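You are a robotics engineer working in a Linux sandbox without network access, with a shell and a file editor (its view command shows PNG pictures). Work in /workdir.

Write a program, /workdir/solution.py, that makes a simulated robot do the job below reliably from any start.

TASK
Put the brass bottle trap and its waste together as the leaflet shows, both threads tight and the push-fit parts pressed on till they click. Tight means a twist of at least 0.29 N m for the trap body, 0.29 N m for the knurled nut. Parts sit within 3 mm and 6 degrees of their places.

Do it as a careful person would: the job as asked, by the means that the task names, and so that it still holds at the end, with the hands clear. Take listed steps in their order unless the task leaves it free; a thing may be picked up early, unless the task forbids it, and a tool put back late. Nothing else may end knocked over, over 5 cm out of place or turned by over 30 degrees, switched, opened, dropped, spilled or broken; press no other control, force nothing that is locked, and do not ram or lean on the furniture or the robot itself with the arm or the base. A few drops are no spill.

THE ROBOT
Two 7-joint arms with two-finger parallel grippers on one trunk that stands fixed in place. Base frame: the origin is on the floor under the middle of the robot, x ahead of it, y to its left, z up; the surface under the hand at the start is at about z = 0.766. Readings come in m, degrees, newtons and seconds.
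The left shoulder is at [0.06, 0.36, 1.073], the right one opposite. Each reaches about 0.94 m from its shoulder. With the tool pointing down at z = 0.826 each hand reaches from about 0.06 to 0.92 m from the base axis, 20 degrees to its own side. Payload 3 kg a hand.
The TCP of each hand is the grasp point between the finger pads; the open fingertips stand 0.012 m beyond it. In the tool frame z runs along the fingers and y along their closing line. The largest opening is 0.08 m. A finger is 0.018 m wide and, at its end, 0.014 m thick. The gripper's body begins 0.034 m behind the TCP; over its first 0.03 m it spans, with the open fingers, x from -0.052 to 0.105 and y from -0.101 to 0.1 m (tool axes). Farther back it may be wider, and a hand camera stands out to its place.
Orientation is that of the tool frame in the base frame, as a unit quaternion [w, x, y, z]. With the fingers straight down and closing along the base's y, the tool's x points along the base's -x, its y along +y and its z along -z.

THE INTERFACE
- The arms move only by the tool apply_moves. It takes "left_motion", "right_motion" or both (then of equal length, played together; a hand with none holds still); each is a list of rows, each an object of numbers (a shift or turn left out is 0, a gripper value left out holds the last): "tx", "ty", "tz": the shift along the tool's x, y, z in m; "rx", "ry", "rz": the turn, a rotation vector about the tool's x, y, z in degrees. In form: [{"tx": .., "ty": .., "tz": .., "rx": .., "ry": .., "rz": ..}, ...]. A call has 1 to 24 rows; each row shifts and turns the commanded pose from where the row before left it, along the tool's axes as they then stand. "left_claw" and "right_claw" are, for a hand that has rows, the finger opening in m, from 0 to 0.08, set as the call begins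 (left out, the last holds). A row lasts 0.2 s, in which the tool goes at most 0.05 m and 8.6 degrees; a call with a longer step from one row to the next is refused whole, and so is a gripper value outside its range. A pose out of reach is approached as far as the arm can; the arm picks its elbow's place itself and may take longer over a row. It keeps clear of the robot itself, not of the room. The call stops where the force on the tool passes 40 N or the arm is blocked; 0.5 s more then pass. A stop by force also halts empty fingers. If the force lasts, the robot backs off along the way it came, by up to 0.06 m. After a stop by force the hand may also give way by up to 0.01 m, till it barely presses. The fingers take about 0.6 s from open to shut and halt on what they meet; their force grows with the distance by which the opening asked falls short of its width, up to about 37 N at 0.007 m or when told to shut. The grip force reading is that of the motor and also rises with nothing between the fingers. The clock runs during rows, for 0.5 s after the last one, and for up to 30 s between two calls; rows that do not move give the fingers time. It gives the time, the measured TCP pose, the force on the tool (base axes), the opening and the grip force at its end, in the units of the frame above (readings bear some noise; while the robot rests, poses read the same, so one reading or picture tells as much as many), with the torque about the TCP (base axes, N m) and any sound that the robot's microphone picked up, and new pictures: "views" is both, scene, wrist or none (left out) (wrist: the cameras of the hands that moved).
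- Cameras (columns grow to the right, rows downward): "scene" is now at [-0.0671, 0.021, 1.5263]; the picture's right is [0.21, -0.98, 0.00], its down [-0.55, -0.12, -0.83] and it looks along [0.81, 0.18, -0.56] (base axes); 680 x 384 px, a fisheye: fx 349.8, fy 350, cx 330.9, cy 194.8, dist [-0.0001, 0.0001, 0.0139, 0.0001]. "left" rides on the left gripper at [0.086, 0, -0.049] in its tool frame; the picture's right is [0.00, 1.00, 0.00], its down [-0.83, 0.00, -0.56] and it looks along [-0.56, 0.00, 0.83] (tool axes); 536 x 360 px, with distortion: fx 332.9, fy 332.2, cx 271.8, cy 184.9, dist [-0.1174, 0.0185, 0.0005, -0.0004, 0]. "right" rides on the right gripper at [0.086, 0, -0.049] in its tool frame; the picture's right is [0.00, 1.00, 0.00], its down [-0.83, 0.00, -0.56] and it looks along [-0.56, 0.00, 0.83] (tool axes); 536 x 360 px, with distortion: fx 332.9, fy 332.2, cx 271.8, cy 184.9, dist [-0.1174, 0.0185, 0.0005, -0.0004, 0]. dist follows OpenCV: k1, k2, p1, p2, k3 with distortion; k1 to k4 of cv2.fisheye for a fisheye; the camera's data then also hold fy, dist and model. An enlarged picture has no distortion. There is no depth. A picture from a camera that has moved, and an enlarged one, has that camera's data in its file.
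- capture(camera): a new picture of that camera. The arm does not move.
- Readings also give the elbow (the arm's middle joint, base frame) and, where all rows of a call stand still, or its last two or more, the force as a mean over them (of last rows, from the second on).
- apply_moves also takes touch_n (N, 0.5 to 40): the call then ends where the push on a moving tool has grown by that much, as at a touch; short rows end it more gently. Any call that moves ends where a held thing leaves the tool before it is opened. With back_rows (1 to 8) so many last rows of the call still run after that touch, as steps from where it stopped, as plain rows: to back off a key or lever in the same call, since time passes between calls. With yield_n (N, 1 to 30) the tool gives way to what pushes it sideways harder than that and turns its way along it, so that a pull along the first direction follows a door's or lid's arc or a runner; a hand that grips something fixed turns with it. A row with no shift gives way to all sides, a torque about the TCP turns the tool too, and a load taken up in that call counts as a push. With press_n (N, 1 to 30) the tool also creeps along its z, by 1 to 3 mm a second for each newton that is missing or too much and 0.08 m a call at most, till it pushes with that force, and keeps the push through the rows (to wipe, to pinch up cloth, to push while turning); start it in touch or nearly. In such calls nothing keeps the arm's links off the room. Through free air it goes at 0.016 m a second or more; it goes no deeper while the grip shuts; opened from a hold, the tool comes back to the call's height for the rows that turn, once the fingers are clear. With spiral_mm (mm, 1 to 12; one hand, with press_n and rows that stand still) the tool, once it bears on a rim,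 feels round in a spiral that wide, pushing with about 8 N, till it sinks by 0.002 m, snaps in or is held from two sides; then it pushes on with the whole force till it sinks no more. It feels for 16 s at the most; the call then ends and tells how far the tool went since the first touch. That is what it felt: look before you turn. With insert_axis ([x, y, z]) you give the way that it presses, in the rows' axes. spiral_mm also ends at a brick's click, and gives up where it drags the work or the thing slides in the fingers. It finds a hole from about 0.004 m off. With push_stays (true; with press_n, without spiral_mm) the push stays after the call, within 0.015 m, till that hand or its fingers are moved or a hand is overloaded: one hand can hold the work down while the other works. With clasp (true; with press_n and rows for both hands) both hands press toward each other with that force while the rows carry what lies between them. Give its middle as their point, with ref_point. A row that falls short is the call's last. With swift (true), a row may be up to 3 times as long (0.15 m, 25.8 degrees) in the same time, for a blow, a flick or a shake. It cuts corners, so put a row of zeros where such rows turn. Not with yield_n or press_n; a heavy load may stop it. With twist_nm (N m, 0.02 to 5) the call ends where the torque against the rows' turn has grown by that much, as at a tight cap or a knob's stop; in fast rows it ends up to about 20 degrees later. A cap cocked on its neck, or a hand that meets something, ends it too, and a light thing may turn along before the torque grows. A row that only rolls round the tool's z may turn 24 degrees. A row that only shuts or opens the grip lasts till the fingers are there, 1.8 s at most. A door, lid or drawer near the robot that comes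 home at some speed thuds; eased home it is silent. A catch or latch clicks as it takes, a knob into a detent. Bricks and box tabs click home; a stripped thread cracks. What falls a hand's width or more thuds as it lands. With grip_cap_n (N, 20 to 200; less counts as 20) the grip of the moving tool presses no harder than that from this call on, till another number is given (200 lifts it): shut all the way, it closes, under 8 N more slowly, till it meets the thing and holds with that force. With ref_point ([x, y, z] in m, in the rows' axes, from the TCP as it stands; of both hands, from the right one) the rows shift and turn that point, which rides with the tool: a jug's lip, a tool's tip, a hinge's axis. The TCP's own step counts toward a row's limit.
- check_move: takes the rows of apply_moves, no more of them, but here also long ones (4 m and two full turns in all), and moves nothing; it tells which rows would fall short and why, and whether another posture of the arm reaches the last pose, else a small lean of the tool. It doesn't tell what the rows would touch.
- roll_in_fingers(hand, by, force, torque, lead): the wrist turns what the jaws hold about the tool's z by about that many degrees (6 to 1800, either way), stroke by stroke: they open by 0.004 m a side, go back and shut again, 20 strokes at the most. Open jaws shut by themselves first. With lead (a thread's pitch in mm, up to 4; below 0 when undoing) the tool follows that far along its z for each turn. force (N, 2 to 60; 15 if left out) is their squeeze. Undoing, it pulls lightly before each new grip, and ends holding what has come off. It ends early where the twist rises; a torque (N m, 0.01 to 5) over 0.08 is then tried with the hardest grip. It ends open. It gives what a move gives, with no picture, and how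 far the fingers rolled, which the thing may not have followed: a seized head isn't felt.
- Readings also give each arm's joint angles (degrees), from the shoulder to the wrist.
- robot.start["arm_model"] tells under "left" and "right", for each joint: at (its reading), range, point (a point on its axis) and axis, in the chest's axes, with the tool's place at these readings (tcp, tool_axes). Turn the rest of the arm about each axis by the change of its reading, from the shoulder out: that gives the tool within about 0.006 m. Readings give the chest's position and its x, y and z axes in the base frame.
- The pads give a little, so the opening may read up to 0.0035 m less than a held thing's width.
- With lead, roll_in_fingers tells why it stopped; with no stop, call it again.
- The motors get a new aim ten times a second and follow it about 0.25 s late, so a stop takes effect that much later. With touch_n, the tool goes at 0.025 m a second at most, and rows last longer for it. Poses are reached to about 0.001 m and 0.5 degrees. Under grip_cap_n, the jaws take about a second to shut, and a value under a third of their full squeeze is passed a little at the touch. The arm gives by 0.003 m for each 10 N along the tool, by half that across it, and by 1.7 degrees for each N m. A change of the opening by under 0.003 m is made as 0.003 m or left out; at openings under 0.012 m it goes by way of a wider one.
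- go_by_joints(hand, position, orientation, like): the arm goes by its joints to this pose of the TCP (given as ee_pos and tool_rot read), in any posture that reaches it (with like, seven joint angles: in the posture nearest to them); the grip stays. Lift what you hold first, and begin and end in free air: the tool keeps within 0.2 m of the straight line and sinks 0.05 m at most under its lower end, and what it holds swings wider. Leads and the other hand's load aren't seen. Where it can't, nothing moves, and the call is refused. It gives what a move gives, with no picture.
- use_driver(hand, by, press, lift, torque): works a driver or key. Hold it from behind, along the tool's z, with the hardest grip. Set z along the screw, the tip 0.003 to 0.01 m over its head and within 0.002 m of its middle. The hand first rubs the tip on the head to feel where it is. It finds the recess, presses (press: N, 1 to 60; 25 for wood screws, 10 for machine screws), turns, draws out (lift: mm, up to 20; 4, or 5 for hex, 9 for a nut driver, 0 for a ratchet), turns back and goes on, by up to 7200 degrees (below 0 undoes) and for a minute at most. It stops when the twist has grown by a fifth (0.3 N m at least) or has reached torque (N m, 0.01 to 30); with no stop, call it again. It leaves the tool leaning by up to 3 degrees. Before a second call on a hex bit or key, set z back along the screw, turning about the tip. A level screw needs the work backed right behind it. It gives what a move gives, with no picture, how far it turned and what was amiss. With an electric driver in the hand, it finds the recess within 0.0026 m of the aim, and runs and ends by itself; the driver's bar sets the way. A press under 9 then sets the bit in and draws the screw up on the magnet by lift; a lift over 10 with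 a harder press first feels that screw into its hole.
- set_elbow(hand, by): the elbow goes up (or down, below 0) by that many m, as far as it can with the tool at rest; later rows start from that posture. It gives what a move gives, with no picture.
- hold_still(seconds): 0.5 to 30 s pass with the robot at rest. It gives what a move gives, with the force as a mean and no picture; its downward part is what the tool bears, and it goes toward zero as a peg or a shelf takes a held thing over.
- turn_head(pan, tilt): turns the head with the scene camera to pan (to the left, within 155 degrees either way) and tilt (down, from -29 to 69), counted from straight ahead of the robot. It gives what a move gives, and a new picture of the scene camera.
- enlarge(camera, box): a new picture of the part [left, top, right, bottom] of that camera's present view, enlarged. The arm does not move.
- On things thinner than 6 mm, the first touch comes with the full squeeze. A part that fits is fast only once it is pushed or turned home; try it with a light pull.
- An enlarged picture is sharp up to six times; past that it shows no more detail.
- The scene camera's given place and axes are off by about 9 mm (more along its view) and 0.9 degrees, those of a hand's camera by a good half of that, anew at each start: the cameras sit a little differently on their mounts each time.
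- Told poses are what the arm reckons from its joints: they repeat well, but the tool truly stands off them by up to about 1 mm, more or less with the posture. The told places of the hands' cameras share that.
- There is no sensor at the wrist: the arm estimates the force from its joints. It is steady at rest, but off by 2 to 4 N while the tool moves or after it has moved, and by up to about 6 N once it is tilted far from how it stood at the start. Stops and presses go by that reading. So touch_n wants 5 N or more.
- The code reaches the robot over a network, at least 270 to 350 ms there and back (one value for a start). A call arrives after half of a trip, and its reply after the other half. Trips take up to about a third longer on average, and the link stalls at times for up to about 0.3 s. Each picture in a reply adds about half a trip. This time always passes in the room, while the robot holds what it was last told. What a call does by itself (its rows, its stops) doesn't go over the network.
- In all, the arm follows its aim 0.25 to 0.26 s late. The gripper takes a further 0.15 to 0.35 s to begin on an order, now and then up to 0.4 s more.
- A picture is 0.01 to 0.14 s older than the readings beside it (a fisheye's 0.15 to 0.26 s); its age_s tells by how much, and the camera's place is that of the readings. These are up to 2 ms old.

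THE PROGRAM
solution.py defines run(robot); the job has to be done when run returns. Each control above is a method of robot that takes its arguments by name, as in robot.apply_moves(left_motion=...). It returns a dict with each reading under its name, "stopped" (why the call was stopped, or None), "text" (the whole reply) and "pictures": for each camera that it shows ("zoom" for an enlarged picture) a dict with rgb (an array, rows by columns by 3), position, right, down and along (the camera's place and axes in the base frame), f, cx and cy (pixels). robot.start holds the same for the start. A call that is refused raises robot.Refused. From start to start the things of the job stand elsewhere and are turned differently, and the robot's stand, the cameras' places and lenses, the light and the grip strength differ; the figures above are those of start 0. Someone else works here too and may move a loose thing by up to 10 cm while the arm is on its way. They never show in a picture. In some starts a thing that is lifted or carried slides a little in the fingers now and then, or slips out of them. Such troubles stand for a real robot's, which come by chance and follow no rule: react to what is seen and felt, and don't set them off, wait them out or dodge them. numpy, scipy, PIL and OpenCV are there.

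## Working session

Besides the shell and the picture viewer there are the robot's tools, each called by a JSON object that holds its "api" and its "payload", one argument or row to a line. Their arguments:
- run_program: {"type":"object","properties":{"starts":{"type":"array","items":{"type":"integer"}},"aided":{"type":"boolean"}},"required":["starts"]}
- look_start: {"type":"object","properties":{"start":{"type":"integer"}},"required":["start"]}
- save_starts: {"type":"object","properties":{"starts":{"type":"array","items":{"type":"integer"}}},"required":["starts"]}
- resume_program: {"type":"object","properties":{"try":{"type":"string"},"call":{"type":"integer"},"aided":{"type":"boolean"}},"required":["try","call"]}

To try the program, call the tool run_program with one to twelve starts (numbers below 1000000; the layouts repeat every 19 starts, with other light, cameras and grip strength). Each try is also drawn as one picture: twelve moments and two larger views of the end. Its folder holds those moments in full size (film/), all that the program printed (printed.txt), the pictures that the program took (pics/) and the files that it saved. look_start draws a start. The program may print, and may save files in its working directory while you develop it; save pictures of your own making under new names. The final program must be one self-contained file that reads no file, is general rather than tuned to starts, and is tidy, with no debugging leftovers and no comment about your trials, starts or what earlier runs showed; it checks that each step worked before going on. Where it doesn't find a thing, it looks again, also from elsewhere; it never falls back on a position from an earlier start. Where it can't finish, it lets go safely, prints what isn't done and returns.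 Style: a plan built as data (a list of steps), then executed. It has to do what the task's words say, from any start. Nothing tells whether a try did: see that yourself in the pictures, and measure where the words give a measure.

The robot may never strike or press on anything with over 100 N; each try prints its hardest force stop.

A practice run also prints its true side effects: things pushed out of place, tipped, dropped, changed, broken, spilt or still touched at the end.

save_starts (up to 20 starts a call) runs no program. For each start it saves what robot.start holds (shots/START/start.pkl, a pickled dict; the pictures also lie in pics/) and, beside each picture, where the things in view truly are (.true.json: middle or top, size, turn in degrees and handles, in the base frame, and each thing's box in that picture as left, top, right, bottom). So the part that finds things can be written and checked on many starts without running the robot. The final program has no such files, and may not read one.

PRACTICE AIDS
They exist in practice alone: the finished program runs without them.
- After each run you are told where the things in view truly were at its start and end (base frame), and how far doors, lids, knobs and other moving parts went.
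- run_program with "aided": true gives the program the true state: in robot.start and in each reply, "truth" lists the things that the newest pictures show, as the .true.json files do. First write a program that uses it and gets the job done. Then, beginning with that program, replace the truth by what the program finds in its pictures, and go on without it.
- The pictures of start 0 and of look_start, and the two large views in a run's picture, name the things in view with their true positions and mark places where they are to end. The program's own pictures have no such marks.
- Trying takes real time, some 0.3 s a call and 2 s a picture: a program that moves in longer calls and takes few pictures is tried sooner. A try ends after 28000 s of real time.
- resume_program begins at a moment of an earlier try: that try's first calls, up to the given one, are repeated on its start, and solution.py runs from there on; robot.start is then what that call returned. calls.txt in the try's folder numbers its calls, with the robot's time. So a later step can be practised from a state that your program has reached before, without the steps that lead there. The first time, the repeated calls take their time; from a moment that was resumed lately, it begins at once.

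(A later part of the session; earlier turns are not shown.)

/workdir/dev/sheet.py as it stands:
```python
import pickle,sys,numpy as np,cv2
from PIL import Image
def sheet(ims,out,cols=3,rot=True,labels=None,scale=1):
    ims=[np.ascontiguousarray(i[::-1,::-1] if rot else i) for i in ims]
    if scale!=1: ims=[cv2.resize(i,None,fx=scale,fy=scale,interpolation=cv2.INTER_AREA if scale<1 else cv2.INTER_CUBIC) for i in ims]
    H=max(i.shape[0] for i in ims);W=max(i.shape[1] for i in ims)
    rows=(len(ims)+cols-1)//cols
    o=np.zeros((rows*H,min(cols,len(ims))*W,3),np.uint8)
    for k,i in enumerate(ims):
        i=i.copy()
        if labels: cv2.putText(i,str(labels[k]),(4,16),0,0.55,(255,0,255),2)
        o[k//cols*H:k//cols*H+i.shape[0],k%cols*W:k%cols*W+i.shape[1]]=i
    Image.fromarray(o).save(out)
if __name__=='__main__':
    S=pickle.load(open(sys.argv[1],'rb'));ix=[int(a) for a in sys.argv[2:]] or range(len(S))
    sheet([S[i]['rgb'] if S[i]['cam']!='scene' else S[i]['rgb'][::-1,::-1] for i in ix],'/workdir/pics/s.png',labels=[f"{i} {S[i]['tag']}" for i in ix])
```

```bash
cd /workdir; ls; wc -l src/* dev/*.py; cat src/a_head.py src/b_parts.py
```

```text
__pycache__
dev
pics
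runs
shots
solution.py
src
start0
survey.py
   72 src/a_head.py
  138 src/b_parts.py
  174 src/c_vision.py
   15 dev/boss.py
   67 dev/devlib.py
   29 dev/e1.py
   29 dev/e2.py
   19 dev/e3.py
  120 dev/e4.py
  166 dev/e5.py
   38 dev/kin.py
   39 dev/kin2.py
   38 dev/meas.py
   35 dev/meas2.py
   20 dev/room.py
   16 dev/sheet.py
   20 dev/side.py
   17 dev/t_body.py
   33 dev/t_cal.py
   11 dev/t_kin.py
   20 dev/t_scan.py
   14 dev/top.py
   62 dev/vis0.py
 1192 total
"""Put the brass bottle trap and its waste together as the leaflet shows.

The job is the list PLAN at the end of this file. Every part is found by fitting its
outline to the camera pictures, and every arm pose is checked for reach and clearance
before the arm goes there. Lengths are in m unless marked mm, angles are in degrees,
and a pose is a 4 x 4 matrix in the base frame.
"""
import itertools
from dataclasses import dataclass

import cv2
import numpy as np
from scipy.optimize import least_squares
from scipy.spatial.transform import Rotation

MM = 0.001
X, Y, Z = np.eye(3)


class Trouble(Exception):
    """A step did not work; it may be tried again."""


# ---------------------------------------------------------------- poses

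def shift(offset):
    pose = np.eye(4)
    pose[:3, 3] = offset
    return pose


def turn(rotation, about=(0, 0, 0)):
    """The turn by a rotation vector about a point."""
    pose = np.eye(4)
    pose[:3, :3] = Rotation.from_rotvec(rotation, degrees=True).as_matrix()
    pose[:3, 3] = about - pose[:3, :3] @ about
    return pose


def apply(pose, points):
    return points @ pose[:3, :3].T + pose[:3, 3]


def inverse(pose):
    return np.linalg.inv(pose)


def unit(vector):
    return vector / np.linalg.norm(vector, axis=-1, keepdims=True)


def rotation_of(pose):
    return Rotation.from_matrix(pose[:3, :3]).as_rotvec(degrees=True)


def lean_of(pose):
    return np.degrees(np.arccos(np.clip(pose[2, 2], -1, 1)))


def heading_of(vector):
    return np.degrees(np.arctan2(vector[1], vector[0]))


def wrapped(angle):
    return (angle + 180) % 360 - 180


def tool_pose(position, yaw=0.0, tilt=0.0):
    """Fingers down and the camera behind them; a tilt swings the fingers forward."""
    return shift(position) @ turn(Z * yaw) @ turn(Y * (180 - tilt))


# ---------------------------------------------------------------- the parts

class Turned:
    """A round solid, from its section: (radius, height[, chamfer]) in mm, anticlockwise."""

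    def __init__(self, section, lines=()):
        corners = np.array([corner[:2] for corner in section], float)
        points = []
        for i, corner in enumerate(corners):
            back, on = corners[i - 1] - corner, corners[(i + 1) % len(corners)] - corner
            chamfer = section[i][2] if len(section[i]) > 2 else 0.5
            if chamfer and corner[0] and back[0] * on[1] < back[1] * on[0]:
                points += [corner + chamfer * unit(back), corner + chamfer * unit(on)]
            else:
                points.append(corner)
        points = np.array(points)
        self.section = points * MM
        self.circles = [c * MM for c in np.array([*points, *lines]) if c[0]]
        self.radius, self.height = self.section.max(axis=0)
        mask = np.zeros((1300, 400), np.uint8)
        cv2.fillPoly(mask, [np.round(points * 10 + [0, 100]).astype(np.int32)], 1)
        self.mask = cv2.erode(mask, np.ones((3, 3))).astype(bool)

    def holds(self, points):
        across = np.minimum(np.hypot(points[..., 0], points[..., 1]) * 1e4 + 0.5, 399)
        up = np.clip(points[..., 2] * 1e4 + 100.5, 0, 1299)
        return self.mask[up.astype(int), across.astype(int)]

    def edges(self, eye, step):
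        """Points on the circles and on the flanks seen from eye, with their tangents."""
        points, tangents = [], []
        for radius, height in self.circles:
            angle = np.arange(0, 2 * np.pi, step / radius)
            ring = np.c_[np.cos(angle), np.sin(angle), 0 * angle]
            points.append(radius * ring + Z * height)
            tangents.append(np.cross(Z, ring))
        for (radius, low), (other, high) in zip(self.section, np.roll(self.section, -1, axis=0)):
            if radius == other and high > low + step and np.hypot(*eye[:2]) > radius > 0:
                heights = np.arange(low + step / 2, high, step / 2)[:, None]
                for side in (1, -1):
                    angle = np.arctan2(eye[1], eye[0]) + side * np.arccos(radius / np.hypot(*eye[:2]))
                    points.append(radius * (np.cos(angle) * X + np.sin(angle) * Y) + heights * Z)
                    tangents.append(np.ones_like(heights) * Z)
        return np.vstack(points), np.vstack(tangents)


class Plate:
    """A square plate, from its half width and its thickness in mm."""

    def __init__(self, half, height):
        self.half, self.height, self.radius = half * MM, height * MM, half * MM * 2 ** 0.5

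    def holds(self, points):
        return (abs(points[..., :2]).max(axis=-1) < self.half) & (points[..., 2] < self.height - MM / 5)

    def edges(self, eye, step):
        along = np.arange(-self.half, self.half, step)[:, None]
        sides = ((X, Y), (-X, Y), (Y, X), (-Y, X))
        return (np.vstack([self.half * out + along * way + self.height * Z for out, way in sides]),
                np.vstack([np.ones_like(along) * way for _, way in sides]))


@dataclass(eq=False)
class Part:
    """A part of the kit. Its frame has the origin in its foot and z along its axis."""
    name: str
    shape: Turned
    colour: str
    face: tuple             # radius and height of a circle on a face that shows the colour, mm
    seat: float = 0         # height of its foot in the finished trap, over the board, mm
    pinch: float = 0        # height at which the fingers take it, mm
    width: float = 0        # its width there, mm
    tips: float = 0         # height under which the fingertips may not reach, mm
    wall: float = 0         # for a soft ring, which is taken by its wall: the wall's radius, mm
    pedestal: float = 0     # height of the pedestal it is laid out on, mm
    rests: tuple = ()       # leans at which it can come to rest other than upright
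    extra: tuple = ()       # a piece that is not round about its axis: shape and pose

    def solids(self, pose):
        return [(self.shape, pose)] + ([(self.extra[0], pose @ self.extra[1])] if self.extra else [])

    def middle(self, pose):
        return apply(pose, Z * self.shape.height / 2)

    def resting(self, lean, heading):
        """Its pose when it lies on the plane z = 0 with its middle over the origin."""
        pose = turn(Z * heading) @ turn(Y * lean) @ shift(-Z * self.shape.height / 2)
        return shift(-Z * self.lowest(pose)) @ pose

    def lowest(self, pose):
        return pose[2, 3] + (self.shape.section @ [-np.hypot(*pose[:2, 2]), pose[2, 2]]).min()

    def highest(self, pose):
        return pose[2, 3] + (self.shape.section @ [np.hypot(*pose[:2, 2]), pose[2, 2]]).max()


def ring(inner, outer, height, mouth=0.9):
    return Turned([(inner, 0, mouth), (outer, 0), (outer, height), (inner, height)])


BOTTLE = Part(
    "bottle", Turned([(0, 12), (32, 12), (32, 29), (26.7, 29), (26.7, 66), (21.8, 66), (21.8, 83),
                      (18.7, 83, 1.1), (18.7, 20, 0), (0, 20)], lines=[(26.7, 62.5)]),
    "brass", (24, 66), extra=(Plate(55, 12), np.eye(4)))
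BLACK_SEAL = Part("black seal", ring(22.3, 26.7, 5), "dark", (24.5, 5), seat=66,
                  pinch=4, width=4.9, tips=2.4, wall=23.6, pedestal=8)
BODY = Part(
    "trap body", Turned([(22.3, 0), (26.7, 0), (26.7, 52), (20.4, 52), (20.4, 66), (16.2, 66, 1.3),
                         (16.2, 12, 0), (22.3, 12)], lines=[(26.7, 13), (26.7, 48.5)]),
    "brass", (23.5, 52), seat=71, pinch=61, width=40.8, tips=54.5,
    extra=(ring(13, 15.5, 36, 0.5), shift([0.0215, 0, 0.0315]) @ turn(Y * 90)))
TUBE = Part("inlet tube", Turned([(14.4, 0, 0), (15.7, 0), (15.7, 110), (14.4, 110, 0)]),
            "brass", (15.7, 70), seat=93, pinch=92, width=31.4, tips=70, rests=(90,))
WASHER = Part("blue washer", ring(16.2, 19.7, 7, 0.8), "blue", (18, 7), seat=137,
              pinch=4, width=39.4, tips=0.8, pedestal=8)
NUT = Part("knurled nut", Turned([(20.9, 0), (24.7, 0), (24.7, 19), (16.3, 19, 0.9), (16.3, 16, 0),
                                  (20.9, 16)]),
           "brass", (21, 19), seat=128, pinch=11, width=49.4, tips=3.5, rests=(90,))
WASTE = Part(
    "waste body", Turned([(16.2, 0), (19.3, 0), (19.3, 40), (28.7, 40), (28.7, 44), (19.6, 44),
                          (19.6, 50), (16.7, 50, 0.7), (16.7, 38), (9.7, 38), (9.7, 16, 0), (16.2, 16)],
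                         lines=[(19.3, 16), (19.3, 18.5)]),
    "brass", (24, 44), seat=187, pinch=42, width=57.4, tips=28, rests=(77,))
WHITE_SEAL = Part("white seal", ring(20.1, 28.7, 6), "white", (24.5, 6), seat=231,
                  pinch=5, width=8.9, tips=3.4, wall=23.6, pedestal=8)
FLANGE = Part(
    "flange", Turned([(13.7, 0), (16.4, 0), (16.4, 12), (28.7, 12), (28.7, 18, 1), (13.7, 18, 1)]),
    "brass", (21, 18), seat=225, pinch=15, width=57.4, tips=6, rests=(44,))
CATCHER = Part(
    "hair catcher", Turned([(0, 0), (13.2, 0), (13.2, 14), (11.5, 14, 0), (11.5, 2), (6, 2), (6, 36),
                            (0, 36)]),
    "dark", (3, 36), seat=225, pinch=31, width=12, tips=21, rests=(108,))
DOME = Part(
    "dome", Turned([(6.4, 0), (10.2, 0), (10.2, 10), (26.9, 10), (26.9, 14.5), (0, 17), (0, 10),
                    (6.4, 10)]),
    "brass", (14, 16), seat=251, pinch=12, width=53.8, tips=3, rests=(31,))
```

```bash
cd /workdir; cat src/c_vision.py; cat dev/t_scan.py dev/t_cal.py
```

```text
# ---------------------------------------------------------------- seeing

BINS = 12


class View:
    """An enlarged picture, with the pose of its camera."""

    def __init__(self, picture, correction=np.eye(4)):
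        self.rgb = picture["rgb"]
        self.told = camera_pose(picture)
        self.camera = self.told @ correction
        self.f = picture["f"]
        self.centre = np.array([picture["cx"], picture["cy"]])
        self.size = np.array(self.rgb.shape[1::-1])
        self.maps = {}

    @property
    def eye(self):
        return self.camera[:3, 3]

    def project(self, points):
        local = apply(inverse(self.camera), points)
        return self.centre + self.f * local[..., :2] / np.maximum(local[..., 2:], MM)

    def shows(self, points):
        pixels = self.project(points)
        return ((pixels > 2) & (pixels < self.size - 3)).all(axis=-1)

    def edge_maps(self, blur):
        """For each edge direction, how clearly each pixel shows such an edge; stacked."""
        if blur not in self.maps:
            image = cv2.GaussianBlur(np.log(self.rgb.astype(np.float32) + 25), (0, 0), blur)
            gx, gy = cv2.Sobel(image, -1, 1, 0) / 8, cv2.Sobel(image, -1, 0, 1) / 8
            xx, xy, yy = (gx * gx).sum(2), (gx * gy).sum(2), (gy * gy).sum(2)
            energy = xx + yy + 1e-9
            weight = np.sqrt(energy) / (np.sqrt(energy) + 0.024 / blur ** 0.8)
            angles = np.arange(BINS) * np.pi / BINS
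            self.maps[blur] = np.vstack([
                weight * cv2.pow((c * c * xx + 2 * c * s * xy + s * s * yy) / energy, 6)
                for c, s in np.c_[np.cos(angles), np.sin(angles)].astype(np.float32)])
        return self.maps[blur]

    def agreement(self, pixels, normals, blur):
        """How well each of several outlines (rows of pixels) lies on edges, from 0 to 1."""
        layer = np.round(np.arctan2(normals[:, 1], normals[:, 0]) * BINS / np.pi) % BINS
        height = len(self.rgb)
        rows = np.clip(pixels[..., 1], 0, height - 1) + (layer * height).astype(np.float32)
        return np.concatenate([
            cv2.remap(self.edge_maps(blur), np.ascontiguousarray(pixels[i:i + 30000, :, 0]),
                      rows[i:i + 30000], cv2.INTER_LINEAR).mean(axis=1)
            for i in range(0, len(rows), 30000)])


def camera_pose(picture):
    pose = shift(picture["position"])
    axes = np.array([picture["right"], picture["down"], picture["along"]]).T
    pose[:3, :3] = Rotation.from_matrix(axes).as_matrix()
    return pose


def in_sight(view, points, solids):
    """Which of the points are in the picture and hidden by none of the solids."""
    seen = view.shows(points)
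    for shape, pose in solids:
        local = apply(inverse(pose), points[seen]).astype(np.float32)
        ways = unit(apply(inverse(pose), view.eye) - local).astype(np.float32)
        nearest = ((Z * shape.height / 2 - local) * ways).sum(axis=1)
        bound = np.hypot(shape.radius, shape.height / 2)
        first = np.maximum(nearest - bound, 0.5 * MM)[:, None]
        steps = (first + np.arange(0, 2 * bound, 0.6 * MM)).astype(np.float32)
        seen[seen] = ~shape.holds(local[:, None] + steps[..., None] * ways[:, None]).any(axis=1)
    return seen


def outline(view, part, pose, blockers, gap):
    """The part's visible edge points, about gap pixels apart, and their normals in the picture."""
    step = gap * np.linalg.norm(part.middle(pose) - view.eye) / view.f
    points, tangents = [], []
    for shape, place in part.solids(pose):
        local, ways = shape.edges(apply(inverse(place), view.eye), step)
        points.append(apply(place, local))
        tangents.append(ways @ place[:3, :3].T)
    points, tangents = np.vstack(points), np.vstack(tangents)
    seen = in_sight(view, points, part.solids(pose) + list(blockers))
    points, tangents = points[seen], tangents[seen]
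    ways = view.project(points + 1e-4 * tangents) - view.project(points)
    return points, unit(ways[:, ::-1] * [-1, 1] + 1e-9)


def slide(way, span):
    """A freedom of a fit: a shift along a direction, by up to span either way."""
    return np.r_[way, 0, 0, 0], span


def swing(axis, span):
    """A freedom of a fit: a turn about an axis through the part's middle."""
    return np.r_[0, 0, 0, axis], span


def level(span):
    return [slide(X, span), slide(Y, span)]


def search(view, part, pose, freedoms, blur, blockers=(), rounds=0):
    """The best pose on a grid over the freedoms, then refined in so many rounds; with its score."""
    points, normals = outline(view, part, pose, blockers, 3 + 1.5 * blur)
    if len(points) < 25:
        return 0.0, pose
    twists = np.array([twist for twist, _ in freedoms])
    middle = part.middle(pose)
    speeds = twists[:, None, :3] + np.cross(np.radians(twists[:, None, 3:]), points - middle)
    pixels = view.project(points)
    slopes = (view.project(points + 1e-5 * speeds) - pixels) / 1e-5
    steps = 0.9 * blur / np.sqrt(((slopes * normals).sum(axis=2) ** 2).mean(axis=1) + 1e-6)
    counts = [int(span / step + 0.5) for (_, span), step in zip(freedoms, steps)]
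    grid = np.stack(np.meshgrid(*[np.arange(-n, n + 1) for n in counts]), -1).reshape(-1, len(counts))
    around = np.array(list(itertools.product((0, -1, 1), repeat=len(counts))))
    limits = np.array([span for _, span in freedoms]) + 2 * steps
    flat = slopes.reshape(len(counts), -1).astype(np.float32)
    best = np.zeros(len(counts))
    for _ in range(rounds + 1):
        trials = np.clip(best + grid * steps, -limits, limits)
        moved = (trials.astype(np.float32) @ flat).reshape(len(trials), -1, 2) + pixels.astype(np.float32)
        scores = view.agreement(moved, normals, blur)
        if not grid[scores.argmax()].any() or grid is not around:
            steps = steps / 2
        best, grid = trials[scores.argmax()], around
    twist = best @ twists
    return float(scores.max()), shift(twist[:3]) @ turn(twist[3:], middle) @ pose


def fit(view, part, pose, freedoms, blockers=()):
    """Fit the part's outline to the picture, from coarse to fine. Gives the score and the pose."""
    scale = view.f * np.hypot(part.shape.radius, part.shape.height / 2) / np.linalg.norm(
        part.middle(pose) - view.eye)
    for blur in (4, 2) if scale > 80 else (2,) if scale > 40 else (1.2,):
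        _, pose = search(view, part, pose, freedoms, blur, blockers, rounds=6)
        freedoms = [(twist, span / 6) for twist, span in freedoms]
    return search(view, part, pose, freedoms, 1.2, blockers, rounds=10)


def colour_of(view, part, pose, blockers=()):
    """The median colour of the part's face, and the median brightness of the whole picture."""
    angle = np.linspace(0, 2 * np.pi, 60)[:, None]
    radius, height = np.array(part.face) * MM
    points = apply(pose, radius * (np.cos(angle) * X + np.sin(angle) * Y) + height * Z)
    points = points[in_sight(view, points, part.solids(pose) + list(blockers))]
    if not len(points):
        return None
    columns, rows = np.round(view.project(points)).astype(int).T
    return np.median(view.rgb[rows, columns], axis=0), np.median(view.rgb[::4, ::4, 0])


def calibrate(sightings, guess):
    """A camera's error on its mount and the place of a point, from sightings of that point.

    A sighting is the told pose of the camera and where the point was seen in its frame.
    """
    def correction(unknowns):
        return shift(unknowns[:3] * MM) @ turn(unknowns[3:6])

    def misses(unknowns):
        point = guess + unknowns[6:] * MM
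        rows = [unknowns[:3] / 30, unknowns[3:6] / 3]
        for told, seen in sightings:
            miss = (apply(inverse(told @ correction(unknowns)), point) - seen) / MM
            rows.append(miss - 0.7 * unit(seen) * (miss @ unit(seen)))
        return np.concatenate(rows)

    result = least_squares(misses, np.zeros(9))
    return correction(result.x), guess + result.x[6:] * MM, abs(result.fun[6:]).max() * MM


import sys,pickle,time
exec(''.join(open(f'/workdir/src/{f}.py').read() for f in('a_head','b_parts','c_vision')))
PARTS={'trap bottle':BOTTLE,'black seal':BLACK_SEAL,'trap body':BODY,'inlet tube':TUBE,'blue washer':WASHER,'knurled nut':NUT,'waste body':WASTE,'white seal':WHITE_SEAL,'waste flange':FLANGE,'hair catcher':CATCHER,'waste dome':DOME}
def draw(view,part,pose,im=None,blockers=(),col=(255,0,0)):
    im=view.rgb.copy() if im is None else im
    for q in view.project(outline(view,part,pose,blockers,4)[0]): cv2.circle(im,(int(q[0]*8),int(q[1]*8)),6,col,-1,cv2.LINE_AA,shift=3)
    return im
if __name__=='__main__':
  np.set_printoptions(precision=3,suppress=True,linewidth=200)
  for s in sys.argv[1:]:
    S=pickle.load(open(f'/workdir/runs/016_start{s}/shots.pkl','rb'));v=View(S[2]);T={t['name']:t for t in S[0]['truth']};print('start',s)
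    for n,part in PARTS.items():
        t0=time.time();hits=[]
        for x in np.arange(.35,1,.1):
            for y in np.arange(-.45,.5,.1):
                pose=shift([x,y,.775+part.pedestal*MM])@turn(Z*-90)
                if v.shows(part.middle(pose)): hits.append(search(v,part,pose,level(.05),1.2))
        hits.sort(key=lambda h:-h[0]);hits=[fit(v,part,p,level(.003)) for _,p in hits[:3]]
        c=np.array(T[n]['centre'][:2]) if n in T else np.zeros(2)
        print('%-13s'%n,' | '.join('%.2f %s %s'%(sc,((p[:2,3]-c)*1e3).round().astype(int),np.r_[colour_of(v,part,p)].astype(int)) for sc,p in hits),'%.1fs'%(time.time()-t0))
from t_scan import *
from sheet import sheet
np.set_printoptions(precision=1,suppress=True,linewidth=200)
BB={0:(.583,.125),2:(.583,.125),1:(.583,.075),10:(.583,.075),3:(.583,-.025),5:(.683,.025),12:(.683,.125),7:(.583,.025),14:(.633,.075),9:(.683,.075)}
def sight(v,part,pose,span): return slide(unit(part.middle(pose)-v.eye),span)
def cal(pics,B,verbose=True):
    C=np.eye(4);pose=shift([*B,.775])@shift([.004,-.006,0])
    for span in (.02,.004):
        s=[];sc=[]
        for p in pics:
            v=View(p,C);a,f=fit(v,BOTTLE,pose,level(span)+[sight(v,BOTTLE,pose,span*.7)]);sc.append(a)
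            s.append((v.told,apply(inverse(v.camera),apply(f,Z*.07))))
        C,pt,err=calibrate(s,apply(pose,Z*.07));pose=shift(pt-Z*.07)
        dz=.775-pose[2,3];pose[2,3]=.775;C=shift(v.told[:3,:3].T@(Z*dz))@C
    if verbose: print('cal',C[:3,3]*1e3,rotation_of(C).round(2).tolist(),'B',(pose[:2,3]-B)*1e3,'dz %.1f err %.2f'%(dz*1e3,err*1e3),np.round(sc,2).tolist())
    return C
if __name__=='__main__':
  CAL={}
  for s in sys.argv[1:]:
    S=pickle.load(open(f'/workdir/runs/016_start{s}/shots.pkl','rb'));B=np.array(BB[int(s)]);print('start',s)
    for h in('left','right'):
        pics=[p for p in S if p['tag']=='cal' and p['cam']==h]
        if not pics: continue
        t0=time.time();C=CAL[int(s),h]=cal(pics,B)
        for p in S:
            if p['cam']==h and p['tag'] in PARTS:
                part=PARTS[p['tag']];t=[t for t in p['truth'] if t['name']==p['tag']][0];c=np.array(t['centre'][:2])+[0,.0155]*np.array(part is BODY)
                if t['tilt']>5: continue
                v=View(p,C);p0=shift([*c,.775+part.pedestal*MM])@turn(Z*-90)
                a,f=fit(v,part,shift([.003,.004,0])@p0,level(.015));b,g=fit(v,part,f,level(.002)+[sight(v,part,f,.006)])
                col=colour_of(v,part,f)
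                print('  %-13s %.2f'%(p['tag'],a),(f-p0)[:2,3]*1e3,'free %.2f'%b,(g-p0)[:3,3]*1e3,'b/r %.2f g/r %.2f br %.2f'%(col[0][2]/col[0][0],col[0][1]/col[0][0],col[0][0]/col[1]))
  pickle.dump(CAL,open('/workdir/dev/cal16.pkl','wb'))
```

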